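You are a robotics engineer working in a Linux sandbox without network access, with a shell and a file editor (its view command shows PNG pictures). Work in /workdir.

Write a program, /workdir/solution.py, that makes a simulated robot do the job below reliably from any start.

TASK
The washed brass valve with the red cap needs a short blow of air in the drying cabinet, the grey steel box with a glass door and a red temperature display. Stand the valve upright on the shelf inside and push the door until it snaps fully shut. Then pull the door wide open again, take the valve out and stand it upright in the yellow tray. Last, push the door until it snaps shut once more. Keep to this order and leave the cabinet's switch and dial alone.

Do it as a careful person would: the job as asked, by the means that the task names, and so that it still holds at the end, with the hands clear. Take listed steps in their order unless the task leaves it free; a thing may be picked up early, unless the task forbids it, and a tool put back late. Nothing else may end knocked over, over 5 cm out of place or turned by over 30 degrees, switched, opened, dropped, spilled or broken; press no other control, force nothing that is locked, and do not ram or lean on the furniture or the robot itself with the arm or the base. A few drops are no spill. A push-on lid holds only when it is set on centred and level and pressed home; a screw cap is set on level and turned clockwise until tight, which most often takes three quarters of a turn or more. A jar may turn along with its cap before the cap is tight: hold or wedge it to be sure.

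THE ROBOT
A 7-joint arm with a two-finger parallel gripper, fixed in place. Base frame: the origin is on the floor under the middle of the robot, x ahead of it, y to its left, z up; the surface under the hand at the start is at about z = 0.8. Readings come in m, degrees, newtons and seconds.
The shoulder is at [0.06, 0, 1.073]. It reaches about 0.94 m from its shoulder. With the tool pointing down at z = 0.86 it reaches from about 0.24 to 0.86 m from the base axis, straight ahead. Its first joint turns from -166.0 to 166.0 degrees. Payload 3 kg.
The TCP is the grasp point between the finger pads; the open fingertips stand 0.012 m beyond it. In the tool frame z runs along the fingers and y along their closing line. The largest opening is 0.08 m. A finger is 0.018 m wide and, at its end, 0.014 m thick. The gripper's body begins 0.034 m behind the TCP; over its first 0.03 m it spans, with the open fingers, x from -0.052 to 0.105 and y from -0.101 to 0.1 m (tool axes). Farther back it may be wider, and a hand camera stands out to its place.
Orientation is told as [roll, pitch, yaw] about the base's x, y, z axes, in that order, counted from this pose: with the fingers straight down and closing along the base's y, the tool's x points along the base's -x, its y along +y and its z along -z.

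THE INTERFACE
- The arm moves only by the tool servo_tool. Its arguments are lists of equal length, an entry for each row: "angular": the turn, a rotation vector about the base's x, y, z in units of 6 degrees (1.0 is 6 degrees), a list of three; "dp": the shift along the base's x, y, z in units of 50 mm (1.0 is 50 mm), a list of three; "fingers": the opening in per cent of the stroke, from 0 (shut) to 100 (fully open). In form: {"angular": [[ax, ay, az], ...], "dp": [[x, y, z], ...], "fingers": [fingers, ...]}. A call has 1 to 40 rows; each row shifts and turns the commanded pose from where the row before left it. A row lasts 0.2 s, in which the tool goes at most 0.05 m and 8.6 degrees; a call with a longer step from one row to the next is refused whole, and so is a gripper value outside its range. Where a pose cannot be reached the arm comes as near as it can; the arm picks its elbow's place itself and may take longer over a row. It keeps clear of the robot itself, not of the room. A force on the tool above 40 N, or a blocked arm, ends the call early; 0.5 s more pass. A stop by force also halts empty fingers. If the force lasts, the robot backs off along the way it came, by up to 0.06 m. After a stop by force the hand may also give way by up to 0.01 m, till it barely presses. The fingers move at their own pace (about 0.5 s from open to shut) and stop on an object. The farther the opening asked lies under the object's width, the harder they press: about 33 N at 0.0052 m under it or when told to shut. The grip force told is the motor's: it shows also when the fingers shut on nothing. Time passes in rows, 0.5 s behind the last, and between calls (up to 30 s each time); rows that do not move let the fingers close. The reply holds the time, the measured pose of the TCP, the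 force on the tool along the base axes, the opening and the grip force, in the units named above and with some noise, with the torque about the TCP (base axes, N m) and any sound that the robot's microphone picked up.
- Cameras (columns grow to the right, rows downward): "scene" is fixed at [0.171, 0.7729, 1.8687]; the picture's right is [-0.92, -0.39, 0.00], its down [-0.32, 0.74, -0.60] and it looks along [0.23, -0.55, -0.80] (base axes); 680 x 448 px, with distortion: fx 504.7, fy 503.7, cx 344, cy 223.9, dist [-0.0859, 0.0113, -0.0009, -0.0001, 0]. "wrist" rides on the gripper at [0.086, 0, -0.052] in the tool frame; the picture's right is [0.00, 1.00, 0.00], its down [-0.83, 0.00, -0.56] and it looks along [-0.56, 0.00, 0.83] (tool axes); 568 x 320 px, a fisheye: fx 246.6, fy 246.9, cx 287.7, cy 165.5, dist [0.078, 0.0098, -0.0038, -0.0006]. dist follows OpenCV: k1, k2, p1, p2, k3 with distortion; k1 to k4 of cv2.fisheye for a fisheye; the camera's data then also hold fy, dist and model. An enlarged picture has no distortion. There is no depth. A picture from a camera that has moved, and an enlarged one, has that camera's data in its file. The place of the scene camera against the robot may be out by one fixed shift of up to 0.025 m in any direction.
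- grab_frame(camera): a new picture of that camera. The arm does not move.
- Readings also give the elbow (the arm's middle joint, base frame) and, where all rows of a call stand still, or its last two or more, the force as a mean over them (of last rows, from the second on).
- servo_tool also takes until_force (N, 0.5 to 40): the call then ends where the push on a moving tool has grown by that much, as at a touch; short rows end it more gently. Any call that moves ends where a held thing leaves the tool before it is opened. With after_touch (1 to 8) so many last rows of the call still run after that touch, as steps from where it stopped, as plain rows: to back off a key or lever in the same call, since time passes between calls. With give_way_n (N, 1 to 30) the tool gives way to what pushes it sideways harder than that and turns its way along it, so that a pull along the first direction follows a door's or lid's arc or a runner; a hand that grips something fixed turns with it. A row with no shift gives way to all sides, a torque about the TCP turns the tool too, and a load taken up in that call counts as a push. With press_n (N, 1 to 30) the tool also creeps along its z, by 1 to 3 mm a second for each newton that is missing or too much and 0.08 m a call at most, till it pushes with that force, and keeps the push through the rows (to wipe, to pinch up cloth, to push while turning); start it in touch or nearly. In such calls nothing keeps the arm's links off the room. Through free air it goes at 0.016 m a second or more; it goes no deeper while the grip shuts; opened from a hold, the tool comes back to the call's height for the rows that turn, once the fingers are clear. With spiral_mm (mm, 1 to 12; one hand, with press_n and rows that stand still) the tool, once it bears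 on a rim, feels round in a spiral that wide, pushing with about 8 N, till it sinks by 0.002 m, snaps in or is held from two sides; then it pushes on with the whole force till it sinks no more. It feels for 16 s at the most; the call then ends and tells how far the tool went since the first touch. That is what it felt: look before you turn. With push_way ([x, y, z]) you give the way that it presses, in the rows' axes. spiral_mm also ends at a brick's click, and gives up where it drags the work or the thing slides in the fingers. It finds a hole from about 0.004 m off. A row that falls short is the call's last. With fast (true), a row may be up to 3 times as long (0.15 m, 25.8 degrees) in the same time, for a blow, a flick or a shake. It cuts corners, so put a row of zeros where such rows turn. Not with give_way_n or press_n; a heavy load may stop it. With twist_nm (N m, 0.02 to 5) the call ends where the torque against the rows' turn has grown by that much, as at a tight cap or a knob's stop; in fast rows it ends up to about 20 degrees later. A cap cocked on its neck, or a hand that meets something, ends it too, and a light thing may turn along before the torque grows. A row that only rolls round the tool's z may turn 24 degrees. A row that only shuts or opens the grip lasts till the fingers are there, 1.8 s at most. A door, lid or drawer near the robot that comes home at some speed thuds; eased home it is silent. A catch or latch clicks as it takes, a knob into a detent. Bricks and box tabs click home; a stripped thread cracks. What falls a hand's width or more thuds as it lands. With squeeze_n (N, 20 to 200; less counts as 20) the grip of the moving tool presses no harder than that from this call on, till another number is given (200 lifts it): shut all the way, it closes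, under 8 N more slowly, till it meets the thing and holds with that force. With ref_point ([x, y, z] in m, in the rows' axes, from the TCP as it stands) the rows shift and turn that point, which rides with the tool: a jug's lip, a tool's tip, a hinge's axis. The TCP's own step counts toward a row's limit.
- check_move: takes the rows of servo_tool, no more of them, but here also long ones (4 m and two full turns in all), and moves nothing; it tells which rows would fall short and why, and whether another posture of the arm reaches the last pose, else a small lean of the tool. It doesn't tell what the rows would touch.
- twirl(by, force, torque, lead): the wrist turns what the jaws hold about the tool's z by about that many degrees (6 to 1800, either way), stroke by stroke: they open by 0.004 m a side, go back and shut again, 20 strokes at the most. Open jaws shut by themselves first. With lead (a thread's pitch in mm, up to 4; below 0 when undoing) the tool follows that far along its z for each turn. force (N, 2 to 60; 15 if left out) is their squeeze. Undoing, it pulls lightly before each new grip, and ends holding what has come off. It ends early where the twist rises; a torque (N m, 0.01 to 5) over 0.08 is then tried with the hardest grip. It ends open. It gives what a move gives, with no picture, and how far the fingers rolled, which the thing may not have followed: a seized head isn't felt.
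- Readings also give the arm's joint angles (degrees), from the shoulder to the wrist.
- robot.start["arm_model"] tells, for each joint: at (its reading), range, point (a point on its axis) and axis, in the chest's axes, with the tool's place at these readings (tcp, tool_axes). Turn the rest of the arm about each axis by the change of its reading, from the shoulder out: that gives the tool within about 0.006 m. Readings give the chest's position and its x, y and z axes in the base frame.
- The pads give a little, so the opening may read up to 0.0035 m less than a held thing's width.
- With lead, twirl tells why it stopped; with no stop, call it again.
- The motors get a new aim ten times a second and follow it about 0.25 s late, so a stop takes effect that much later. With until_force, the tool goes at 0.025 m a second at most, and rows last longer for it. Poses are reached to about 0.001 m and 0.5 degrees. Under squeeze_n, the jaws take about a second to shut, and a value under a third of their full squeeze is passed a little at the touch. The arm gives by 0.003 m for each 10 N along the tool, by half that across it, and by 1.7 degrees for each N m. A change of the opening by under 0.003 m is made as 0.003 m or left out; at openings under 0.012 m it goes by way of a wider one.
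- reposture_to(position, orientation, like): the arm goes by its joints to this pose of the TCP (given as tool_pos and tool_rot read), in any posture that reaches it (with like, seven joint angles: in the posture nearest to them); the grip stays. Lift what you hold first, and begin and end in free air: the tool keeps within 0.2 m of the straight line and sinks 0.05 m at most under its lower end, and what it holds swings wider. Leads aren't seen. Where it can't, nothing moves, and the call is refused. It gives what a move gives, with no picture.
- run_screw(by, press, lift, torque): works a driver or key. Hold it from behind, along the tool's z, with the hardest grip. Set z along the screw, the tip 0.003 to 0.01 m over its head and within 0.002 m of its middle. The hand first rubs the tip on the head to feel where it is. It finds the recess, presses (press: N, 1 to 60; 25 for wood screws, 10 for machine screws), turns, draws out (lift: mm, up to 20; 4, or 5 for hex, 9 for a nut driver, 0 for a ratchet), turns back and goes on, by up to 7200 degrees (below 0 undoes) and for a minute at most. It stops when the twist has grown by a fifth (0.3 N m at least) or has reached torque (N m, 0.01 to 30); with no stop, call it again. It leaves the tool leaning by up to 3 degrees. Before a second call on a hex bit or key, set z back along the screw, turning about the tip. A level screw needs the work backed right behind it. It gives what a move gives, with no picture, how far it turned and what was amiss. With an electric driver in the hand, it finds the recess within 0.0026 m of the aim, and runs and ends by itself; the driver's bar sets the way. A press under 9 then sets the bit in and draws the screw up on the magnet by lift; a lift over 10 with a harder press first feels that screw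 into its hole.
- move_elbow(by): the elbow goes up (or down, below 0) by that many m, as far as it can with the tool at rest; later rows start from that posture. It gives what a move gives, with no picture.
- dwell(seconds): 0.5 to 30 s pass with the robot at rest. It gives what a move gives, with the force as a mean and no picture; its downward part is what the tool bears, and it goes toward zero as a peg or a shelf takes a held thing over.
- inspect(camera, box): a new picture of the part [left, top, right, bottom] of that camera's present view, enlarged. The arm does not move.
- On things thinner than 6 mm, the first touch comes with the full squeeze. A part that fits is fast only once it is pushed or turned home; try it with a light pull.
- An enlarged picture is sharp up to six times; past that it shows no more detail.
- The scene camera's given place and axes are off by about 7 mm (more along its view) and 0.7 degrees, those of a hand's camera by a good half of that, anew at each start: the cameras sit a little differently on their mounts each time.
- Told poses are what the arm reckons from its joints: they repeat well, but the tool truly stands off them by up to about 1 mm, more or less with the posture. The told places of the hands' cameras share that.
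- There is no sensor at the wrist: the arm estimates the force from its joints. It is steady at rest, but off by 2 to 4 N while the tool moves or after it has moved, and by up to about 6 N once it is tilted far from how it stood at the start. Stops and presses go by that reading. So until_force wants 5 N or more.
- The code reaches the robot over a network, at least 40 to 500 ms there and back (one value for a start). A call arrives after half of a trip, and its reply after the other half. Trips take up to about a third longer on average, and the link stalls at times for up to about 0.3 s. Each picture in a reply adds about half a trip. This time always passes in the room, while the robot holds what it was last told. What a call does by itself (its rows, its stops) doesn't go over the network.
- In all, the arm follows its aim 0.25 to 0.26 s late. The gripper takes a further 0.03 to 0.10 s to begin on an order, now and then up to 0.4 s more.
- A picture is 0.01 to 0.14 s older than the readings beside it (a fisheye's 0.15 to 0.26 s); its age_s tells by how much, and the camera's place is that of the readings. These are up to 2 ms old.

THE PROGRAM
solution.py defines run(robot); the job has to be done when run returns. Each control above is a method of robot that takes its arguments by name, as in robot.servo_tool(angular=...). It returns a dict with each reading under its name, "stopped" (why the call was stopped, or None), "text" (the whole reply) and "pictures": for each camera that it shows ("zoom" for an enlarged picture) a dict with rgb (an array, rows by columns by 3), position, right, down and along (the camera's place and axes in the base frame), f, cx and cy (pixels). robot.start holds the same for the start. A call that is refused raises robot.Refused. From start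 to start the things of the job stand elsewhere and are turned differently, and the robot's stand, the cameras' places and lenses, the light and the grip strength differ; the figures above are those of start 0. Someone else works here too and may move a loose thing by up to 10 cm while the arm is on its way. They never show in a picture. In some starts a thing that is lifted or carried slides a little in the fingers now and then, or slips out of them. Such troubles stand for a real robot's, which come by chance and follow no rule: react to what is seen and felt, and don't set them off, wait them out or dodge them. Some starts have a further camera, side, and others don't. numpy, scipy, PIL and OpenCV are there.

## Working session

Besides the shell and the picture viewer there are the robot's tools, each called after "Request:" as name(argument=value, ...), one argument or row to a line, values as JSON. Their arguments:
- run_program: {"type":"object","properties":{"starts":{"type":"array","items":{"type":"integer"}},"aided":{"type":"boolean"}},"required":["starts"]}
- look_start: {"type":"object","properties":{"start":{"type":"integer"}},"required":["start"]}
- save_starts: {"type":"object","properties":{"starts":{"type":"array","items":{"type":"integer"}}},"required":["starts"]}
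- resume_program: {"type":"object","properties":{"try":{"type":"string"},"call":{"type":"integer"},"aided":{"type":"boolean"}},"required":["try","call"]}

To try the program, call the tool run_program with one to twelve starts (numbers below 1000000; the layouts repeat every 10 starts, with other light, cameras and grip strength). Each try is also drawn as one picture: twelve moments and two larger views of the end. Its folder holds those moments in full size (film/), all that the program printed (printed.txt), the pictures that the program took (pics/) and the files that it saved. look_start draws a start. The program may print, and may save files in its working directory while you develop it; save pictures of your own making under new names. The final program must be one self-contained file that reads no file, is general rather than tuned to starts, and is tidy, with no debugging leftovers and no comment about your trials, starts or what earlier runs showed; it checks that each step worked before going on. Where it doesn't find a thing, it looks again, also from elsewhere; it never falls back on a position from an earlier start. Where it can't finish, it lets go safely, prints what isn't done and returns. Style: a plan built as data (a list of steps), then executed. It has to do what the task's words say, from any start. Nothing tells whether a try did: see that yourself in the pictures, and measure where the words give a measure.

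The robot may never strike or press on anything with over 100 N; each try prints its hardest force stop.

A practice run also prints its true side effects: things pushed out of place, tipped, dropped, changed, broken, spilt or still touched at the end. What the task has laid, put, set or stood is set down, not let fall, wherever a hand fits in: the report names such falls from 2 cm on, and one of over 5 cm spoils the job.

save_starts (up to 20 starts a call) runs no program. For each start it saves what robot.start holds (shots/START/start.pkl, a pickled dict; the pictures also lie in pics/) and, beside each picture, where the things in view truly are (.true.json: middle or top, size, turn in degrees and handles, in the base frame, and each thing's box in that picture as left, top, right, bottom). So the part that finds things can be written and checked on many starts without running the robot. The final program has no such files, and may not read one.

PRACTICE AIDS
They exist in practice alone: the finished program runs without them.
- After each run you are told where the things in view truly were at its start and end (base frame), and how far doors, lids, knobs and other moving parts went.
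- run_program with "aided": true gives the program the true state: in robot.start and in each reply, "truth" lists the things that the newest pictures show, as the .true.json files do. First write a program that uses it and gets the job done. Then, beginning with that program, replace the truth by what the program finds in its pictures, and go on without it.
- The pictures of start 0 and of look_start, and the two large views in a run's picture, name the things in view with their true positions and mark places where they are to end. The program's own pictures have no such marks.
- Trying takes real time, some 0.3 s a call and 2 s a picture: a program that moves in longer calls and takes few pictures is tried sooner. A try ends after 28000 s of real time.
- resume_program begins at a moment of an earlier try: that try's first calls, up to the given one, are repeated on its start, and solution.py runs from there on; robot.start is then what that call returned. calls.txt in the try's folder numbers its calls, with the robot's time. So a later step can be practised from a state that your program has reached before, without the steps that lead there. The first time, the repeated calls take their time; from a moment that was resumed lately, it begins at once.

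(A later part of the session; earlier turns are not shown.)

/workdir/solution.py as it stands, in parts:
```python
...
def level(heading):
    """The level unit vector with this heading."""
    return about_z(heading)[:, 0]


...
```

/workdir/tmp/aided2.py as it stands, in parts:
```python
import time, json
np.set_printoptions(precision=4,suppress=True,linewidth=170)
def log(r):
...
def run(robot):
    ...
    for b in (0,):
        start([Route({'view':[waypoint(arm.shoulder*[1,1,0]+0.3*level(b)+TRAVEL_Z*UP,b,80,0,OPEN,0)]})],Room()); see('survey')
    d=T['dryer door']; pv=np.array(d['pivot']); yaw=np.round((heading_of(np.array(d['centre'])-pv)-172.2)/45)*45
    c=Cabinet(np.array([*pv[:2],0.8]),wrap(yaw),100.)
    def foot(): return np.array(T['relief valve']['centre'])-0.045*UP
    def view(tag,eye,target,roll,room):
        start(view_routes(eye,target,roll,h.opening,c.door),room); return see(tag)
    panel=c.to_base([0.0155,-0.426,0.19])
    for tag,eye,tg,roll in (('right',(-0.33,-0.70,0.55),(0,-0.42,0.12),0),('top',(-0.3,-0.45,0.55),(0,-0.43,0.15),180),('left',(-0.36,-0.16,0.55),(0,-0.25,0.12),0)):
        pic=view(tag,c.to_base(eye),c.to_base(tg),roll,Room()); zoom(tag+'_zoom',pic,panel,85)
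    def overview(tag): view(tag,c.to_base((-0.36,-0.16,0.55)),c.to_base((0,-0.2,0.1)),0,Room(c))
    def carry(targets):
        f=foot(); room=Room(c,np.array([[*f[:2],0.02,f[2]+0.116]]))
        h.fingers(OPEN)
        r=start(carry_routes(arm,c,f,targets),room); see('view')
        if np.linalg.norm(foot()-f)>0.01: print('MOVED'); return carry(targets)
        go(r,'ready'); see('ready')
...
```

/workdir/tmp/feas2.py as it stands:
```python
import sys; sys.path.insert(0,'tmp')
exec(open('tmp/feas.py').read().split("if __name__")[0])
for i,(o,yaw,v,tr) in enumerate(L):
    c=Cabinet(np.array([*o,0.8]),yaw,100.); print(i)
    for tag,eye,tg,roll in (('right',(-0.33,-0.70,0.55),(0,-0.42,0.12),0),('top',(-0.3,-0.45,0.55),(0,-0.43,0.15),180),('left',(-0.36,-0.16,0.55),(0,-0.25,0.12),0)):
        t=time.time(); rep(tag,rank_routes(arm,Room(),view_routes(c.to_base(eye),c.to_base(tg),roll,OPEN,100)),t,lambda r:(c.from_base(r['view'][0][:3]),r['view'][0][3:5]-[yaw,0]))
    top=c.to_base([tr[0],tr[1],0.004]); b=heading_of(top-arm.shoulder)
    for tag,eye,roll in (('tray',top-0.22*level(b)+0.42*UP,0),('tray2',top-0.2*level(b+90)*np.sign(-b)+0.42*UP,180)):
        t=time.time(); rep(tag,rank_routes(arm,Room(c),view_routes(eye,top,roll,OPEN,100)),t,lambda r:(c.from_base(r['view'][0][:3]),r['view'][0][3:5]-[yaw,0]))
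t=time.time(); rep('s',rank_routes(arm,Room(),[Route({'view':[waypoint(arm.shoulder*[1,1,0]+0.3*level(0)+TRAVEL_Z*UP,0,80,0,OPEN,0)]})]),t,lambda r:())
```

```bash
cd /workdir && sed -i "s/(('right',(-0.33,-0.70,0.55),(0,-0.42,0.12),0),('top',(-0.3,-0.45,0.55),(0,-0.43,0.15),180)/(('top',(-0.3,-0.72,0.55),(0,-0.43,0.15),180),('right',(-0.33,-0.6,0.55),(0,-0.42,0.12),0)/" tmp/aided2.py tmp/feas2.py && python3 tmp/feas2.py | grep -E "top|right" && cat src/{a_head,b_plan,c_routes,d_hand}.py tmp/aided2.py > solution.py
```

```text
   top 1954 0.4s cost 0.61 gap 0.085 jr 40 (array([-0.325, -0.653,  0.524]), array([34.533, 13.729])) [ -8.  24. -30.  73.  85. 115.  79.]
   right 3094 0.4s cost 0.15 gap 0.115 jr 36 (array([-0.25 , -0.556,  0.509]), array([28.61 , 83.041])) [-23.  15.  27.  66.  -0.  98. -70.]
   top 1704 0.4s cost 0.45 gap 0.081 jr 41 (array([-0.279, -0.7  ,  0.524]), array([44.029, 14.202])) [-123.  -34.    0.  133.   69.  117.   72.]
   right 2483 0.4s cost 0.09 gap 0.054 jr 50 (array([-0.25 , -0.556,  0.509]), array([28.61 , 83.041])) [-85. -48.  13. 124.  16.  99. -57.]
   top 2423 0.4s cost 0.33 gap 0.030 jr 50 (array([-0.273, -0.694,  0.457]), array([44.029,  9.591])) [ 11.  27. -46.  84.  90. 121.  69.]
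   right 3595 0.4s cost 0.03 gap 0.115 jr 56 (array([-0.25 , -0.556,  0.509]), array([28.61 , 83.041])) [ 87.  -7. -75.  86.  -0.  92. -62.]
   top 1983 0.4s cost 0.43 gap 0.030 jr 37 (array([-0.273, -0.694,  0.457]), array([44.029,  9.591])) [-127.  -27.   19.  137.   81.  107.   64.]
   right 3453 0.4s cost 0.02 gap 0.091 jr 61 (array([-0.25 , -0.556,  0.509]), array([28.61 , 83.041])) [-101.  -36.   29.  113.   23.   95.  -57.]
   top 1410 0.4s cost 0.53 gap 0.069 jr 34 (array([-0.279, -0.7  ,  0.524]), array([44.029, 14.202])) [-126.  -43.    4.  140.   72.  119.   74.]
   right 2387 0.4s cost 0.13 gap 0.046 jr 48 (array([-0.25 , -0.556,  0.509]), array([28.61 , 83.041])) [-82. -51.  16. 125.  18. 100. -51.]
   top 2361 0.4s cost 0.38 gap 0.030 jr 41 (array([-0.273, -0.694,  0.457]), array([44.029,  9.591])) [-117.  -27.   29.  133.   72.  130.   55.]
   right 2501 0.4s cost 0.11 gap 0.049 jr 49 (array([-0.25 , -0.556,  0.509]), array([28.61 , 83.041])) [  9. -50. -19. 124. -11.  98. -35.]
   top 1954 0.4s cost 0.61 gap 0.085 jr 40 (array([-0.325, -0.653,  0.524]), array([34.533, 13.729])) [ -8.  24. -30.  73.  85. 115.  79.]
   right 3094 0.4s cost 0.15 gap 0.115 jr 36 (array([-0.25 , -0.556,  0.509]), array([28.61 , 83.041])) [-23.  15.  27.  66.  -0.  98. -70.]
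   top 2423 0.4s cost 0.33 gap 0.030 jr 50 (array([-0.273, -0.694,  0.457]), array([44.029,  9.591])) [ 11.  27. -46.  84.  90. 121.  69.]
   right 3595 0.4s cost 0.03 gap 0.115 jr 56 (array([-0.25 , -0.556,  0.509]), array([28.61 , 83.041])) [ 87.  -7. -75.  86.  -0.  92. -62.]
   top 2423 0.4s cost 0.33 gap 0.030 jr 50 (array([-0.273, -0.694,  0.457]), array([44.029,  9.591])) [ 11.  27. -46.  84.  90. 121.  69.]
   right 3595 0.4s cost 0.03 gap 0.115 jr 56 (array([-0.25 , -0.556,  0.509]), array([28.61 , 83.041])) [ 87.  -7. -75.  86.  -0.  92. -62.]
   top 2361 0.4s cost 0.38 gap 0.030 jr 41 (array([-0.273, -0.694,  0.457]), array([44.029,  9.591])) [-117.  -27.   29.  133.   72.  130.   55.]
   right 2501 0.4s cost 0.11 gap 0.049 jr 49 (array([-0.25 , -0.556,  0.509]), array([28.61 , 83.041])) [  9. -50. -19. 124. -11.  98. -35.]
```

Request:
run_program(
  starts=[100,101,102,103,104,105,106,107,108,109],
  aided=true,
)

```text
start 100: the program crashed; ended at 9 s after 5 calls; force stops 0; side effects: none; picture: runs/005_start100/film.png
truly, at the start (base frame, m): relief valve middle [0.45, 0.294, 0.845], turned 5.0 degrees; drying shelf top [0.693, 0.566, 0.886], turned -45.0 degrees; dryer door middle [0.309, 0.472, 0.98], turned to 100.0 degrees (shut 0.0, open 110.0); stripped parts tray top [0.909, -0.004, 0.804], turned -22.0 degrees
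truly, at the end (base frame, m): relief valve middle [0.45, 0.294, 0.845], turned 5.0 degrees; drying shelf top [0.693, 0.566, 0.886], turned -45.0 degrees; dryer door middle [0.309, 0.472, 0.98], turned to 100.0 degrees (shut 0.0, open 110.0); stripped parts tray top [0.909, -0.004, 0.804], turned -22.0 degrees
truly, parts that move: dryer door turns from 0 (shut) to 110 (open) degrees: 100 at the start, 100 to 100 on the way, 100 at the end
  t 1.9 [0.1074, 0.4578, 1.3297] [0.1, 0.1, 0.1] F [0.9, 1.4, -0.5] w 0.08 0.1 [68.2, -14.4, 12.9, 95.6, 3.3, 98.3, 81.2] [([0.45, 0.294, 0.845], 0)] 
route 1741 0.08422342978692787 0.053735311576245004 50.537340614651455 [ 17.0517 -48.1957  -8.4938 123.4627  -8.2083  94.469    9.4735] 3 0.4069695472717285
  t 4.4 [0.2613, 0.3128, 1.3702] [4.0, 2.2, -9.5] F [1.2, 0.5, -0.7] w 0.08 0.0 [57.7, -27.8, -1.7, 102.4, 2.9, 102.6, 66.4] [([0.45, 0.294, 0.845], 0)] 
   like [ 55.8 -27.8  -0.6 102.3   3.4 102.8  65.6] off [ 1.9 -0.  -1.1  0.1 -0.5 -0.2  0.8] [-0.0006  0.001  -0.0005]
  t 6.0 [0.3503, 0.161, 1.3555] [4.4, -4.7, -5.4] F [0.7, 2.0, -0.7] w 0.08 0.1 [37.0, -38.1, -4.9, 113.0, -2.4, 98.5, 37.7] [([0.45, 0.294, 0.845], 0)] 
   like [ 36.4 -38.   -4.6 112.9  -2.4  98.6  37.5] off [ 0.6 -0.1 -0.3  0.1 -0.  -0.1  0.2] [-0.0002  0.0008 -0.0001]
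  t 8.4 [0.3602, 0.0006, 1.3303] [0.2, -10.0, -0.1] F [0.3, -0.2, 1.4] w 0.08 0.0 [16.7, -48.2, -8.3, 123.5, -7.9, 94.4, 9.4] [([0.45, 0.294, 0.845], 0)] 
   like [ 17.1 -48.2  -8.5 123.5  -8.2  94.5   9.5] off [-0.4 -0.   0.2  0.   0.3 -0.1 -0.1] [0.0001 0.0006 0.0003]
Traceback (most recent call last):
  File "solution.py", line 766, in run
    start([Route({'view':[waypoint(arm.shoulder*[1,1,0]+0.3*level(b)+TRAVEL_Z*UP,b,80,0,OPEN,0)]})],Room()); see('survey')
                                                                                                             ~~~^^^^^^^^^^
  File "solution.py", line 745, in see
    r=robot.grab_frame(camera='wrist'); keep(r,tag)
                                        ~~~~^^^^^^^
  File "solution.py", line 742, in keep
    PIC.append(dict(tag=tag,t=r['t'],truth=r['truth'],tool_pos=r['tool_pos'],tool_rot=r['tool_rot'],width=r['grip_width']))
                              ~^^^^^
KeyError: 't'

start 101: the program crashed; ended at 4 s after 3 calls; force stops 0; side effects: none; picture: runs/005_start101/film.png
truly, at the start (base frame, m): relief valve middle [0.507, -0.067, 0.845], turned -131.0 degrees; drying shelf top [0.778, -0.269, 0.886], turned -135.0 degrees; dryer door middle [0.684, 0.115, 0.98], turned to 100.0 degrees (shut 0.0, open 110.0); stripped parts tray top [0.289, -0.39, 0.804], turned -135.0 degrees; setting cap middle [0.507, -0.067, 0.903], turned to 0.0 degrees (shut 0.0, open 180.0); used valve ball middle [0.381, -0.227, 0.826], turned 45.0 degrees; dryer heat dial middle [0.496, -0.335, 1.01], turned to 0.0 degrees (shut 0.0, open 120.0)
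truly, at the end (base frame, m): relief valve middle [0.507, -0.067, 0.845], turned -131.0 degrees; drying shelf top [0.778, -0.269, 0.886], turned -135.0 degrees; dryer door middle [0.684, 0.115, 0.98], turned to 100.0 degrees (shut 0.0, open 110.0); stripped parts tray top [0.289, -0.39, 0.804], turned -135.0 degrees
truly, parts that move: dryer door turns from 0 (shut) to 110 (open) degrees: 100 at the start, 100 to 100 on the way, 100 at the end; setting cap turns from 0 (shut) to 180 (open) degrees: 0 at the start, 0 to 0 on the way, 0 at the end; dryer heat dial turns from 0 (shut) to 120 (open) degrees: 0 at the start, 0 to 0 on the way, 0 at the end
  t 2.2 [0.4037, 0.0777, 1.3305] [0.0, -0.1, 0.0] F [0.3, 0.3, -0.4] w 0.08 0.1 [9.4, -32.1, 2.1, 111.3, 1.1, 100.7, 11.5] [([0.507, -0.067, 0.845], 0)] 
route 1740 0.08466109355694373 0.05361343821174555 50.52873249471669 [ 17.0504 -48.2066  -8.4928 123.4713  -8.2094  94.4695   9.4645] 2 0.3717336654663086
  t 3.9 [0.3598, -0.0, 1.3297] [0.1, -10.1, 0.1] F [-1.2, -0.2, -0.5] w 0.08 0.2 [16.6, -48.3, -8.3, 123.6, -7.9, 94.3, 9.1] [([0.507, -0.067, 0.845], 0)] 
   like [ 17.1 -48.2  -8.5 123.5  -8.2  94.5   9.5] off [-0.5 -0.1  0.2  0.1  0.3 -0.2 -0.4] [-0.0002 -0.     -0.0003]
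Traceback (most recent call last):
  File "solution.py", line 766, in run
    start([Route({'view':[waypoint(arm.shoulder*[1,1,0]+0.3*level(b)+TRAVEL_Z*UP,b,80,0,OPEN,0)]})],Room()); see('survey')
                                                                                                             ~~~^^^^^^^^^^
  File "solution.py", line 745, in see
    r=robot.grab_frame(camera='wrist'); keep(r,tag)
                                        ~~~~^^^^^^^
  File "solution.py", line 742, in keep
    PIC.append(dict(tag=tag,t=r['t'],truth=r['truth'],tool_pos=r['tool_pos'],tool_rot=r['tool_rot'],width=r['grip_width']))
                              ~^^^^^
KeyError: 't'

start 102: the program crashed; ended at 7 s after 4 calls; force stops 0; side effects: none; picture: runs/005_start102/film.png
truly, at the start (base frame, m): relief valve middle [0.383, 0.363, 0.845], turned -142.0 degrees; drying shelf top [0.622, 0.636, 0.886], turned -45.0 degrees; dryer door middle [0.238, 0.543, 0.98], turned to 100.0 degrees (shut 0.0, open 110.0); stripped parts tray top [0.82, 0.033, 0.804], turned 150.0 degrees; setting cap middle [0.383, 0.363, 0.903], turned to 0.0 degrees (shut 0.0, open 180.0); dryer heat dial middle [0.688, 0.355, 1.01], turned to 0.0 degrees (shut 0.0, open 120.0)
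truly, at the end (base frame, m): relief valve middle [0.383, 0.363, 0.845], turned -142.0 degrees; drying shelf top [0.622, 0.636, 0.886], turned -45.0 degrees; dryer door middle [0.238, 0.543, 0.98], turned to 100.0 degrees (shut 0.0, open 110.0); stripped parts tray top [0.82, 0.033, 0.804], turned 150.0 degrees
truly, parts that move: dryer door turns from 0 (shut) to 110 (open) degrees: 100 at the start, 100 to 100 on the way, 100 at the end; setting cap turns from 0 (shut) to 180 (open) degrees: 0 at the start, 0 to 0 on the way, 0 at the end; dryer heat dial turns from 0 (shut) to 120 (open) degrees: 0 at the start, 0 to 0 on the way, 0 at the end
  t 2.2 [0.4161, 0.0834, 1.3307] [0.0, -0.1, 0.0] F [-1.5, -1.0, -1.4] w 0.08 0.1 [9.1, -29.9, 2.7, 109.6, 1.3, 100.2, 11.7] [([0.383, 0.363, 0.845], 0)] 
route 1740 0.08522728151070595 0.0534767866294015 50.50010283738869 [ 17.0437 -48.2217  -8.4944 123.4999  -8.2167  94.4602   9.4634] 3 0.47591400146484375
  t 4.4 [0.3273, 0.1594, 1.368] [19.2, -13.0, 13.0] F [-0.3, -2.3, -0.8] w 0.08 0.0 [26.4, -47.5, -3.5, 121.2, 13.9, 90.0, 10.6] [([0.383, 0.363, 0.845], 0)] 
   like [ 27.4 -47.5  -3.9 121.2  13.4  89.8  11.1] off [-1.   0.   0.4 -0.   0.5  0.2 -0.5] [-0.0001 -0.0006  0.0001]
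  t 6.1 [0.3593, -0.0005, 1.3295] [0.0, -10.1, 0.1] F [-1.1, -0.8, 0.6] w 0.08 0.1 [16.4, -48.4, -8.2, 123.7, -7.9, 94.3, 9.0] [([0.383, 0.363, 0.845], 0)] 
   like [ 17.  -48.2  -8.5 123.5  -8.2  94.5   9.5] off [-0.6 -0.2  0.3  0.2  0.3 -0.2 -0.5] [-0.0006 -0.0005 -0.0005]
Traceback (most recent call last):
  File "solution.py", line 766, in run
    start([Route({'view':[waypoint(arm.shoulder*[1,1,0]+0.3*level(b)+TRAVEL_Z*UP,b,80,0,OPEN,0)]})],Room()); see('survey')
                                                                                                             ~~~^^^^^^^^^^
  File "solution.py", line 745, in see
    r=robot.grab_frame(camera='wrist'); keep(r,tag)
                                        ~~~~^^^^^^^
  File "solution.py", line 742, in keep
    PIC.append(dict(tag=tag,t=r['t'],truth=r['truth'],tool_pos=r['tool_pos'],tool_rot=r['tool_rot'],width=r['grip_width']))
                              ~^^^^^
KeyError: 't'

start 103: the program crashed; ended at 11 s after 6 calls; force stops 0; side effects: none; picture: runs/005_start103/film.png
truly, at the start (base frame, m): relief valve middle [0.523, -0.112, 0.845], turned -80.0 degrees; drying shelf top [0.849, -0.339, 0.886], turned -135.0 degrees; dryer door middle [0.755, 0.044, 0.98], turned to 100.0 degrees (shut 0.0, open 110.0); stripped parts tray top [0.284, -0.461, 0.804], turned 48.0 degrees; dryer heat dial middle [0.567, -0.406, 1.01], turned to 0.0 degrees (shut 0.0, open 120.0); shaft key middle [0.401, -0.377, 0.812], turned 48.0 degrees; valve disc middle [0.262, -0.441, 0.812], turned -132.0 degrees; stripped parts tray middle [0.284, -0.461, 0.812], turned 48.0 degrees; shaft key middle [0.43, -0.404, 0.812], turned 48.0 degrees; setting cap middle [0.523, -0.112, 0.903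], turned to 0.0 degrees (shut 0.0, open 180.0); valve disc middle [0.321, -0.495, 0.812], turned -132.0 degrees; fan switch middle [0.567, -0.406, 0.9], turned to 90.0 degrees (shut 0.0, open 90.0); used rack piston middle [0.177, -0.505, 0.837], turned -132.0 degrees; used valve ball middle [0.247, -0.576, 0.826], turned -132.0 degrees; used rack piston middle [0.126, -0.561, 0.837], turned -132.0 degrees
truly, at the end (base frame, m): relief valve middle [0.523, -0.112, 0.845], turned -80.0 degrees; drying shelf top [0.849, -0.339, 0.886], turned -135.0 degrees; dryer door middle [0.755, 0.044, 0.98], turned to 100.0 degrees (shut 0.0, open 110.0); stripped parts tray top [0.284, -0.461, 0.804], turned 48.0 degrees
truly, parts that move: dryer door turns from 0 (shut) to 110 (open) degrees: 100 at the start, 100 to 100 on the way, 100 at the end; dryer heat dial turns from 0 (shut) to 120 (open) degrees: 0 at the start, 0 to 0 on the way, 0 at the end; setting cap turns from 0 (shut) to 180 (open) degrees: 0 at the start, 0 to 0 on the way, 0 at the end; fan switch turns from 0 (shut) to 90 (open) degrees: 90 at the start, 90 to 90 on the way, 90 at the end
  t 2.2 [0.2796, -0.2891, 1.3303] [0.1, 0.1, 0.1] F [-0.6, -1.4, -1.1] w 0.08 0.1 [-24.8, -32.4, -17.8, 109.6, -9.7, 101.5, -42.0] [([0.523, -0.112, 0.845], 0)] 
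route 1739 0.084756921356341 0.053604143857955935 50.511296562716 [ 17.0483 -48.2107  -8.49   123.4887  -8.2112  94.4553   9.462 ] 5 1.0666704177856445
  t 4.8 [0.3687, -0.272, 1.2604] [2.3, 8.5, 0.5] F [-1.8, -2.1, 1.0] w 0.08 0.0 [-10.8, -22.3, -22.5, 110.4, -10.9, 98.7, -32.3] [([0.523, -0.112, 0.845], 0)] 
   like [-10.4 -22.6 -22.7 110.8 -11.   98.3 -32.2] off [-0.4  0.3  0.2 -0.4  0.1  0.4 -0.1] [ 0.0004 -0.0001  0.0003]
  t 7.1 [0.5396, -0.0093, 1.4457] [-8.2, -27.7, 20.6] F [1.9, -1.3, 1.0] w 0.08 0.1 [34.3, -25.2, -24.3, 95.3, -13.3, 79.0, -9.9] [([0.523, -0.112, 0.845], 0)] 
   like [ 34.2 -25.2 -24.2  95.3 -13.3  78.9  -9.8] off [ 0.1  0.  -0.1 -0.  -0.   0.1 -0.1] [0.0003 0.0004 0.0002]
  t 8.9 [0.3723, 0.0758, 1.2908] [20.1, -5.7, 19.7] F [-0.4, -1.5, 0.6] w 0.08 0.0 [29.2, -44.2, -17.5, 126.3, 8.3, 92.2, -4.1] [([0.523, -0.112, 0.845], 0)] 
   like [ 30.7 -44.4 -18.4 126.2   7.7  92.1  -3.5] off [-1.5  0.2  0.9  0.1  0.6  0.1 -0.6] [-0.0002 -0.0003 -0.0001]
  t 10.2 [0.3605, 0.0, 1.3296] [0.0, -10.1, -0.2] F [0.8, -0.8, 0.8] w 0.08 0.0 [16.9, -48.2, -8.4, 123.6, -8.2, 94.3, 9.5] [([0.523, -0.112, 0.845], 0)] 
   like [ 17.  -48.2  -8.5 123.5  -8.2  94.5   9.5] off [-0.1  0.   0.1  0.1  0.  -0.2  0. ] [ 0.0005 -0.0001 -0.0004]
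Traceback (most recent call last):
  File "solution.py", line 766, in run
    start([Route({'view':[waypoint(arm.shoulder*[1,1,0]+0.3*level(b)+TRAVEL_Z*UP,b,80,0,OPEN,0)]})],Room()); see('survey')
                                                                                                             ~~~^^^^^^^^^^
  File "solution.py", line 745, in see
    r=robot.grab_frame(camera='wrist'); keep(r,tag)
                                        ~~~~^^^^^^^
  File "solution.py", line 742, in keep
    PIC.append(dict(tag=tag,t=r['t'],truth=r['truth'],tool_pos=r['tool_pos'],tool_rot=r['tool_rot'],width=r['grip_width']))
                              ~^^^^^
KeyError: 't'

start 104: the program crashed; ended at 9 s after 4 calls; force stops 0; side effects: none; picture: runs/005_start104/film.png
truly, at the start (base frame, m): relief valve middle [0.578, -0.013, 0.845], turned -167.0 degrees; drying shelf top [0.813, -0.234, 0.886], turned -135.0 degrees; dryer door middle [0.72, 0.15, 0.98], turned to 100.0 degrees (shut 0.0, open 110.0); stripped parts tray top [0.19, -0.407, 0.804], turned 39.0 degrees; setting cap middle [0.578, -0.013, 0.903], turned to 0.0 degrees (shut 0.0, open 180.0); dryer heat dial middle [0.531, -0.3, 1.01], turned to 0.0 degrees (shut 0.0, open 120.0)
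truly, at the end (base frame, m): relief valve middle [0.578, -0.013, 0.845], turned -167.0 degrees; drying shelf top [0.813, -0.234, 0.886], turned -135.0 degrees; dryer door middle [0.72, 0.15, 0.98], turned to 100.0 degrees (shut 0.0, open 110.0); stripped parts tray top [0.19, -0.407, 0.804], turned 39.0 degrees
truly, parts that move: dryer door turns from 0 (shut) to 110 (open) degrees: 100 at the start, 100 to 100 on the way, 100 at the end; setting cap turns from 0 (shut) to 180 (open) degrees: 0 at the start, 0 to 0 on the way, 0 at the end; dryer heat dial turns from 0 (shut) to 120 (open) degrees: 0 at the start, 0 to 0 on the way, 0 at the end
  t 2.1 [0.5445, 0.0781, 1.3299] [0.0, 0.0, 0.0] F [0.5, 0.0, -1.4] w 0.0799 0.1 [7.7, -8.4, 1.3, 89.8, 0.2, 98.7, 9.0] [([0.578, -0.013, 0.845], 0)] 
route 1741 0.08461353704075501 0.053637215025238744 50.52012744042571 [ 17.0463 -48.2207  -8.4899 123.4799  -8.2132  94.4707   9.4731] 3 1.512690782546997
  t 6.1 [0.4224, -0.2214, 1.3545] [9.2, -4.3, -16.8] F [-0.5, 0.7, -0.3] w 0.0799 0.0 [26.6, -31.0, -41.7, 97.8, -11.5, 100.9, 2.1] [([0.578, -0.013, 0.845], 0)] 
   like [ 29.3 -32.4 -42.8  97.9 -13.  101.2   3.6] off [-2.7  1.4  1.1 -0.1  1.5 -0.3 -1.5] [ 0.     -0.0007  0.0002]
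  t 8.2 [0.3599, 0.0004, 1.3295] [-0.1, -9.9, 0.2] F [2.3, -1.1, -0.3] w 0.0799 0.0 [16.6, -48.1, -8.2, 123.5, -8.0, 94.5, 9.1] [([0.578, -0.013, 0.845], 0)] 
   like [ 17.  -48.2  -8.5 123.5  -8.2  94.5   9.5] off [-0.4  0.1  0.3  0.   0.2  0.  -0.4] [-0.0002  0.0005 -0.0005]
Traceback (most recent call last):
  File "solution.py", line 766, in run
    start([Route({'view':[waypoint(arm.shoulder*[1,1,0]+0.3*level(b)+TRAVEL_Z*UP,b,80,0,OPEN,0)]})],Room()); see('survey')
                                                                                                             ~~~^^^^^^^^^^
  File "solution.py", line 745, in see
    r=robot.grab_frame(camera='wrist'); keep(r,tag)
                                        ~~~~^^^^^^^
  File "solution.py", line 742, in keep
    PIC.append(dict(tag=tag,t=r['t'],truth=r['truth'],tool_pos=r['tool_pos'],tool_rot=r['tool_rot'],width=r['grip_width']))
                              ~^^^^^
KeyError: 't'

start 105: the program crashed; ended at 7 s after 4 calls; force stops 0; side effects: none; picture: runs/005_start105/film.png
truly, at the start (base frame, m): relief valve middle [0.467, 0.111, 0.845], turned 132.0 degrees; drying shelf top [0.74, 0.26, 0.886], turned -90.0 degrees; dryer door middle [0.402, 0.465, 0.98], turned to 100.0 degrees (shut 0.0, open 110.0); stripped parts tray top [0.495, -0.398, 0.804], turned -55.0 degrees; setting cap middle [0.467, 0.111, 0.903], turned to 0.0 degrees (shut 0.0, open 180.0); dryer heat dial middle [0.588, 0.014, 1.01], turned to 0.0 degrees (shut 0.0, open 120.0); fan switch middle [0.588, 0.014, 0.9], turned to 90.0 degrees (shut 0.0, open 90.0)
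truly, at the end (base frame, m): relief valve middle [0.467, 0.111, 0.845], turned 132.0 degrees; drying shelf top [0.74, 0.26, 0.886], turned -90.0 degrees; dryer door middle [0.402, 0.465, 0.98], turned to 100.0 degrees (shut 0.0, open 110.0); stripped parts tray top [0.495, -0.398, 0.804], turned -55.0 degrees; dryer heat dial middle [0.588, 0.014, 1.01], turned to 0.0 degrees (shut 0.0, open 120.0)
truly, parts that move: dryer door turns from 0 (shut) to 110 (open) degrees: 100 at the start, 100 to 100 on the way, 100 at the end; setting cap turns from 0 (shut) to 180 (open) degrees: 0 at the start, 0 to 0 on the way, 0 at the end; dryer heat dial turns from 0 (shut) to 120 (open) degrees: 0 at the start, 0 to 0 on the way, 0 at the end; fan switch turns from 0 (shut) to 90 (open) degrees: 90 at the start, 90 to 90 on the way, 90 at the end
  t 2.0 [0.3972, 0.2541, 1.3293] [-0.1, 0.0, 0.1] F [-0.7, -0.9, -0.5] w 0.0801 0.0 [32.8, -20.5, 3.2, 101.9, 1.1, 98.6, 35.9] [([0.467, 0.111, 0.845], 0)] 
route 1737 0.08434225239098646 0.053712487586608515 50.525704036234075 [ 17.1942 -48.2149  -8.5603 123.4743  -8.2872  94.4756   9.541 ] 3 0.84100341796875
  t 4.3 [0.4607, 0.2908, 1.4547] [9.1, -28.6, 16.7] F [-0.4, -0.7, 1.8] w 0.0801 0.0 [55.2, -20.1, -13.6, 92.2, -7.9, 77.6, 21.8] [([0.467, 0.111, 0.845], 0)] 
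   like [ 58.1 -20.3 -15.6  92.1  -8.8  77.8  22.5] off [-2.9  0.2  2.   0.1  0.9 -0.2 -0.7] [-0.0004 -0.0004  0.0006]
  t 6.4 [0.3598, 0.0002, 1.3299] [0.1, -10.0, 0.0] F [0.4, -0.3, 1.0] w 0.0801 0.0 [16.5, -48.2, -8.2, 123.6, -7.8, 94.4, 9.2] [([0.467, 0.111, 0.845], 0)] 
   like [ 17.2 -48.2  -8.6 123.5  -8.3  94.5   9.5] off [-0.7  0.   0.4  0.1  0.5 -0.1 -0.3] [-0.0003  0.0001 -0.0001]
Traceback (most recent call last):
  File "solution.py", line 766, in run
    start([Route({'view':[waypoint(arm.shoulder*[1,1,0]+0.3*level(b)+TRAVEL_Z*UP,b,80,0,OPEN,0)]})],Room()); see('survey')
                                                                                                             ~~~^^^^^^^^^^
  File "solution.py", line 745, in see
    r=robot.grab_frame(camera='wrist'); keep(r,tag)
                                        ~~~~^^^^^^^
  File "solution.py", line 742, in keep
    PIC.append(dict(tag=tag,t=r['t'],truth=r['truth'],tool_pos=r['tool_pos'],tool_rot=r['tool_rot'],width=r['grip_width']))
                              ~^^^^^
KeyError: 't'

start 106: the program crashed; ended at 4 s after 3 calls; force stops 0; side effects: none; picture: runs/005_start106/film.png
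truly, at the start (base frame, m): relief valve middle [0.512, 0.226, 0.845], turned 24.0 degrees; drying shelf top [0.693, 0.566, 0.886], turned -45.0 degrees; dryer door middle [0.309, 0.472, 0.98], turned to 100.0 degrees (shut 0.0, open 110.0); stripped parts tray top [0.92, -0.074, 0.804], turned 137.0 degrees; setting cap middle [0.512, 0.226, 0.903], turned to 0.0 degrees (shut 0.0, open 180.0)
truly, at the end (base frame, m): relief valve middle [0.512, 0.226, 0.845], turned 24.0 degrees; drying shelf top [0.693, 0.566, 0.886], turned -45.0 degrees; dryer door middle [0.309, 0.472, 0.98], turned to 100.0 degrees (shut 0.0, open 110.0); stripped parts tray top [0.92, -0.074, 0.804], turned 137.0 degrees
truly, parts that move: dryer door turns from 0 (shut) to 110 (open) degrees: 100 at the start, 100 to 100 on the way, 100 at the end; setting cap turns from 0 (shut) to 180 (open) degrees: 0 at the start, 0 to 0 on the way, 0 at the end
  t 2.4 [0.3993, 0.0266, 1.3296] [0.0, 0.0, -0.1] F [0.3, 0.1, 0.2] w 0.0801 0.1 [4.4, -34.0, 0.1, 112.8, 0.0, 101.2, 4.5] [([0.512, 0.226, 0.845], 0)] 
route 1741 0.08519885643083569 0.053462774743710195 50.52052940823164 [ 16.968  -48.2133  -8.4507 123.4795  -8.1812  94.463    9.4201] 2 0.4254128932952881
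  t 4.0 [0.3594, -0.0002, 1.3303] [0.1, -9.8, -0.1] F [1.2, -0.3, -0.5] w 0.0801 0.1 [16.4, -48.0, -8.3, 123.3, -7.8, 94.7, 9.2] [([0.512, 0.226, 0.845], 0)] 
   like [ 17.  -48.2  -8.5 123.5  -8.2  94.5   9.4] off [-0.6  0.2  0.2 -0.2  0.4  0.2 -0.2] [-0.0005 -0.0001  0.0003]
Traceback (most recent call last):
  File "solution.py", line 766, in run
    start([Route({'view':[waypoint(arm.shoulder*[1,1,0]+0.3*level(b)+TRAVEL_Z*UP,b,80,0,OPEN,0)]})],Room()); see('survey')
                                                                                                             ~~~^^^^^^^^^^
  File "solution.py", line 745, in see
    r=robot.grab_frame(camera='wrist'); keep(r,tag)
                                        ~~~~^^^^^^^
  File "solution.py", line 742, in keep
    PIC.append(dict(tag=tag,t=r['t'],truth=r['truth'],tool_pos=r['tool_pos'],tool_rot=r['tool_rot'],width=r['grip_width']))
                              ~^^^^^
KeyError: 't'

start 107: the program crashed; ended at 8 s after 5 calls; force stops 0; side effects: none; picture: runs/005_start107/film.png
truly, at the start (base frame, m): relief valve middle [0.302, 0.497, 0.845], turned 129.0 degrees; drying shelf top [0.622, 0.636, 0.886], turned -45.0 degrees; dryer door middle [0.238, 0.543, 0.98], turned to 100.0 degrees (shut 0.0, open 110.0); stripped parts tray top [0.779, 0.094, 0.804], turned 141.0 degrees; setting cap middle [0.302, 0.497, 0.903], turned to 0.0 degrees (shut 0.0, open 180.0); bath start button middle [0.248, 0.814, 0.86], slid to -0.0 (shut 0.0, open 0.004)
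truly, at the end (base frame, m): relief valve middle [0.302, 0.497, 0.845], turned 129.0 degrees; drying shelf top [0.622, 0.636, 0.886], turned -45.0 degrees; dryer door middle [0.238, 0.543, 0.98], turned to 100.0 degrees (shut 0.0, open 110.0); stripped parts tray top [0.779, 0.094, 0.804], turned 141.0 degrees
truly, parts that move: dryer door turns from 0 (shut) to 110 (open) degrees: 100 at the start, 100 to 100 on the way, 100 at the end; setting cap turns from 0 (shut) to 180 (open) degrees: 0 at the start, 0 to 0 on the way, 0 at the end; bath start button slides from 0 (shut) to 4 (open) mm: -0 at the start, -0 to -0 on the way, -0 at the end
  t 1.9 [0.2342, 0.5078, 1.3299] [0.1, -0.1, 0.0] F [0.0, -0.5, 0.4] w 0.08 0.1 [68.9, 0.4, 2.2, 79.5, 0.0, 100.0, 71.1] [([0.302, 0.497, 0.845], 0)] 
route 1739 0.08499563456244216 0.05356034065718579 50.48661804773885 [ 17.0478 -48.2145  -8.4951 123.5134  -8.2091  94.4412   9.4662] 3 0.5062341690063477
  t 3.8 [0.4149, 0.3268, 1.4046] [13.1, -3.7, -22.3] F [0.4, -0.1, 0.5] w 0.08 0.1 [54.0, -14.4, -9.8, 88.1, -0.6, 92.6, 66.0] [([0.302, 0.497, 0.845], 0)] 
   like [ 56.3 -14.6 -11.4  88.2  -1.5  92.4  66.5] off [-2.3  0.2  1.6 -0.1  0.9  0.2 -0.5] [-0.     -0.0002 -0.0006]
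  t 5.2 [0.4911, 0.075, 1.4439] [26.8, -2.9, -44.0] F [-1.4, 0.4, 0.7] w 0.08 0.0 [45.3, -29.9, -26.0, 96.7, -3.4, 85.1, 62.4] [([0.302, 0.497, 0.845], 0)] 
   like [ 43.7 -29.6 -25.   96.8  -2.9  84.8  61.9] off [ 1.6 -0.3 -1.  -0.1 -0.5  0.3  0.5] [-0.      0.0004 -0.0004]
  t 7.5 [0.3595, -0.0, 1.3299] [0.1, -10.2, 0.1] F [1.1, 1.2, 1.8] w 0.08 0.1 [16.5, -48.4, -8.3, 123.8, -8.0, 94.2, 9.1] [([0.302, 0.497, 0.845], 0)] 
   like [ 17.  -48.2  -8.5 123.5  -8.2  94.4   9.5] off [-0.5 -0.2  0.2  0.3  0.2 -0.2 -0.4] [-0.0005  0.0001 -0.0001]
Traceback (most recent call last):
  File "solution.py", line 766, in run
    start([Route({'view':[waypoint(arm.shoulder*[1,1,0]+0.3*level(b)+TRAVEL_Z*UP,b,80,0,OPEN,0)]})],Room()); see('survey')
                                                                                                             ~~~^^^^^^^^^^
  File "solution.py", line 745, in see
    r=robot.grab_frame(camera='wrist'); keep(r,tag)
                                        ~~~~^^^^^^^
  File "solution.py", line 742, in keep
    PIC.append(dict(tag=tag,t=r['t'],truth=r['truth'],tool_pos=r['tool_pos'],tool_rot=r['tool_rot'],width=r['grip_width']))
                              ~^^^^^
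KeyError: 't'

start 108: the program crashed; ended at 9 s after 5 calls; force stops 0; side effects: none; picture: runs/005_start108/film.png
truly, at the start (base frame, m): relief valve middle [0.488, 0.379, 0.845], turned 102.0 degrees; drying shelf top [0.622, 0.636, 0.886], turned -45.0 degrees; dryer door middle [0.238, 0.543, 0.98], turned to 100.0 degrees (shut 0.0, open 110.0); stripped parts tray top [0.912, 0.003, 0.804], turned -56.0 degrees; setting cap middle [0.488, 0.379, 0.903], turned to 0.0 degrees (shut 0.0, open 180.0); dryer heat dial middle [0.688, 0.355, 1.01], turned to 0.0 degrees (shut 0.0, open 120.0); fan switch middle [0.688, 0.355, 0.9], turned to 90.0 degrees (shut 0.0, open 90.0)
truly, at the end (base frame, m): relief valve middle [0.488, 0.379, 0.845], turned 102.0 degrees; drying shelf top [0.622, 0.636, 0.886], turned -45.0 degrees; dryer door middle [0.238, 0.543, 0.98], turned to 100.0 degrees (shut 0.0, open 110.0); stripped parts tray top [0.912, 0.003, 0.804], turned -56.0 degrees
truly, parts that move: dryer door turns from 0 (shut) to 110 (open) degrees: 100 at the start, 100 to 100 on the way, 100 at the end; setting cap turns from 0 (shut) to 180 (open) degrees: 0 at the start, 0 to 0 on the way, 0 at the end; dryer heat dial turns from 0 (shut) to 120 (open) degrees: 0 at the start, 0 to 0 on the way, 0 at the end; fan switch turns from 0 (shut) to 90 (open) degrees: 90 at the start, 90 to 90 on the way, 90 at the end
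  t 2.2 [0.4264, 0.3616, 1.3294] [0.1, 0.0, 0.0] F [-0.9, 0.1, -1.3] w 0.0799 0.1 [41.1, -3.9, 3.3, 84.8, 0.3, 99.1, 44.5] [([0.488, 0.379, 0.845], 0)] 
route 1740 0.08498689306954957 0.05356918573379517 50.48098353549341 [ 17.0427 -48.2247  -8.492  123.519   -8.2149  94.447    9.4653] 4 0.655303955078125
  t 5.1 [0.438, 0.054, 1.4175] [7.4, 3.6, -23.7] F [-1.2, -0.2, 0.8] w 0.0799 0.0 [39.9, -23.1, -24.2, 87.8, -1.5, 111.4, 40.7] [([0.488, 0.379, 0.845], 0)] 
   like [ 43.  -23.7 -26.2  87.5  -2.3 111.8  41.5] off [-3.1  0.6  2.   0.3  0.8 -0.4 -0.8] [ 0.0006  0.0016 -0.0007]
  t 7.4 [0.3931, 0.0402, 1.3246] [12.0, 4.0, -9.1] F [-1.8, 2.2, 0.1] w 0.0799 0.1 [29.8, -37.7, -18.8, 114.8, 1.3, 100.2, 24.3] [([0.488, 0.379, 0.845], 0)] 
   like [ 30.1 -37.8 -19.  114.8   1.2 100.2  24.5] off [-0.3  0.1  0.2  0.   0.1  0.  -0.2] [ 0.0001 -0.0003 -0.0001]
  t 8.5 [0.3592, 0.0005, 1.3302] [0.0, -10.1, 0.0] F [-1.2, 0.6, 1.5] w 0.0799 0.0 [16.4, -48.3, -8.1, 123.6, -7.9, 94.3, 9.1] [([0.488, 0.379, 0.845], 0)] 
   like [ 17.  -48.2  -8.5 123.5  -8.2  94.4   9.5] off [-0.6 -0.1  0.4  0.1  0.3 -0.1 -0.4] [-0.0008  0.0004  0.0002]
Traceback (most recent call last):
  File "solution.py", line 766, in run
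    start([Route({'view':[waypoint(arm.shoulder*[1,1,0]+0.3*level(b)+TRAVEL_Z*UP,b,80,0,OPEN,0)]})],Room()); see('survey')
                                                                                                             ~~~^^^^^^^^^^
  File "solution.py", line 745, in see
    r=robot.grab_frame(camera='wrist'); keep(r,tag)
                                        ~~~~^^^^^^^
  File "solution.py", line 742, in keep
    PIC.append(dict(tag=tag,t=r['t'],truth=r['truth'],tool_pos=r['tool_pos'],tool_rot=r['tool_rot'],width=r['grip_width']))
                              ~^^^^^
KeyError: 't'

start 109: the program crashed; ended at 5 s after 3 calls; force stops 0; side effects: none; picture: runs/005_start109/film.png
truly, at the start (base frame, m): relief valve middle [0.371, 0.306, 0.845], turned -135.0 degrees; drying shelf top [0.74, 0.26, 0.886], turned -90.0 degrees; dryer door middle [0.402, 0.465, 0.98], turned to 100.0 degrees (shut 0.0, open 110.0); stripped parts tray top [0.494, -0.302, 0.804], turned -111.0 degrees; dryer heat dial middle [0.588, 0.014, 1.01], turned to 0.0 degrees (shut 0.0, open 120.0); fan switch middle [0.588, 0.014, 0.9], turned to 90.0 degrees (shut 0.0, open 90.0); setting cap middle [0.371, 0.306, 0.903], turned to 0.0 degrees (shut 0.0, open 180.0); used valve ball middle [0.512, -0.116, 0.826], turned 69.0 degrees; used valve ball middle [0.487, -0.181, 0.826], turned 69.0 degrees; used rack piston middle [0.605, -0.152, 0.837], turned 69.0 degrees
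truly, at the end (base frame, m): relief valve middle [0.371, 0.306, 0.845], turned -135.0 degrees; drying shelf top [0.74, 0.26, 0.886], turned -90.0 degrees; dryer door middle [0.402, 0.465, 0.98], turned to 100.0 degrees (shut 0.0, open 110.0); stripped parts tray top [0.494, -0.302, 0.804], turned -111.0 degrees; dryer heat dial middle [0.588, 0.014, 1.01], turned to 0.0 degrees (shut 0.0, open 120.0)
truly, parts that move: dryer door turns from 0 (shut) to 110 (open) degrees: 100 at the start, 100 to 100 on the way, 100 at the end; dryer heat dial turns from 0 (shut) to 120 (open) degrees: 0 at the start, 0 to 0 on the way, 0 at the end; fan switch turns from 0 (shut) to 90 (open) degrees: 90 at the start, 90 to 90 on the way, 90 at the end; setting cap turns from 0 (shut) to 180 (open) degrees: 0 at the start, 0 to 0 on the way, 0 at the end
  t 2.6 [0.4003, 0.0913, 1.33] [0.0, -0.1, 0.0] F [-1.2, -0.5, 0.2] w 0.0799 0.0 [12.4, -32.1, 1.7, 111.4, 0.8, 100.7, 14.0] [([0.371, 0.306, 0.845], 0)] 
route 1740 0.08485988572045156 0.05362208485603333 50.46749195072748 [ 17.0412 -48.2405  -8.4943 123.5325  -8.2144  94.4321   9.4701] 2 0.4496469497680664
  t 4.3 [0.3601, -0.0002, 1.3296] [0.1, -9.8, 0.0] F [-0.9, -0.5, 1.0] w 0.0799 0.0 [16.7, -48.1, -8.4, 123.5, -8.0, 94.5, 9.2] [([0.371, 0.306, 0.845], 0)] 
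   like [ 17.  -48.2  -8.5 123.5  -8.2  94.4   9.5] off [-0.3  0.1  0.1 -0.   0.2  0.1 -0.3] [-0.     -0.0003 -0.0004]
Traceback (most recent call last):
  File "solution.py", line 766, in run
    start([Route({'view':[waypoint(arm.shoulder*[1,1,0]+0.3*level(b)+TRAVEL_Z*UP,b,80,0,OPEN,0)]})],Room()); see('survey')
                                                                                                             ~~~^^^^^^^^^^
  File "solution.py", line 745, in see
    r=robot.grab_frame(camera='wrist'); keep(r,tag)
                                        ~~~~^^^^^^^
  File "solution.py", line 742, in keep
    PIC.append(dict(tag=tag,t=r['t'],truth=r['truth'],tool_pos=r['tool_pos'],tool_rot=r['tool_rot'],width=r['grip_width']))
                              ~^^^^^
KeyError: 't'
```

```bash
cd /workdir && python3 - <<'E'
s=open('tmp/aided2.py').read()
s=s.replace("t=r['t'],truth=r['truth'],tool_pos=r['tool_pos'],tool_rot=r['tool_rot'],width=r['grip_width']","t=h.reading['t'],truth=r['truth'],tool_pos=h.reading['tool_pos'],tool_rot=h.reading['tool_rot'],width=h.width")
s=s.replace("import time, json\n","import time, json, builtins\n_LOG=open('log.txt','w')\ndef print(*a): builtins.print(*a,file=_LOG,flush=True)\n")
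s=s.replace("+0.3*level(b)+TRAVEL","+0.36*level(b)+TRAVEL")
open('tmp/aided2.py','w').write(s)
E
cat src/{a_head,b_plan,c_routes,d_hand}.py tmp/aided2.py > solution.py; rm -rf runs/005_*
```

```text
(no output)
```

Request:
run_program(
  starts=[100],
  aided=true,
)

```text
start 100: the program crashed; ended at 161 s after 94 calls; force stops 0; side effects: none; picture: runs/006_start100/film.png
truly, at the start (base frame, m): relief valve middle [0.45, 0.294, 0.845], turned 5.0 degrees; drying shelf top [0.693, 0.566, 0.886], turned -45.0 degrees; dryer door middle [0.309, 0.472, 0.98], turned to 100.0 degrees (shut 0.0, open 110.0); stripped parts tray top [0.909, -0.004, 0.804], turned -22.0 degrees
truly, at the end (base frame, m): relief valve middle [0.654, 0.526, 0.931], turned -50.0 degrees; drying shelf top [0.693, 0.566, 0.886], turned -45.0 degrees; dryer door middle [0.307, 0.475, 0.98], turned to 101.2 degrees (shut 0.0, open 110.0); stripped parts tray top [0.909, -0.004, 0.804], turned -22.0 degrees; used valve ball middle [0.788, -0.008, 0.826], turned 158.0 degrees; valve disc middle [0.89, -0.05, 0.812], turned 158.0 degrees; used valve ball middle [0.723, 0.018, 0.826], turned 158.0 degrees; stripped parts tray middle [0.909, -0.004, 0.812], turned -22.0 degrees; shaft key middle [1.012, -0.121, 0.812], turned -22.0 degrees; valve disc middle [0.92, 0.024, 0.812], turned 158.0 degrees; shaft key middle [1.027, -0.084, 0.812], turned -22.0 degrees; used rack piston middle [0.83, 0.082, 0.837], turned 158.0 degrees; used rack piston middle [0.761, 0.111, 0.837], turned 158.0 degrees; dryer heat dial middle [0.759, 0.284, 1.01], turned to 0.0 degrees (shut 0.0, open 120.0)
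truly, parts that move: dryer door turns from 0 (shut) to 110 (open) degrees: 100 at the start, -0 to 101.2 on the way, 101.2 at the end; dryer heat dial turns from 0 (shut) to 120 (open) degrees: 0 at the start, 0 to 0 on the way, 0 at the end; setting cap turns from 0 (shut) to 180 (open) degrees: 0 at the start, 0 to 0 on the way, 0 at the end; fan switch turns from 0 (shut) to 90 (open) degrees: 90 at the start, 90 to 90 on the way, 90 at the end; bath start button slides from 0 (shut) to 4 (open) mm: -0 at the start, -0 to -0 on the way, -0 at the end; coil button slides from 0 (shut) to 4 (open) mm: -0 at the start, -0 to -0 on the way, -0 at the end
Traceback (most recent call last):
  File "solution.py", line 811, in run
    tr=T['stripped parts tray']; top=np.array(tr['top'])
                                              ~~^^^^^^^
KeyError: 'top'
```

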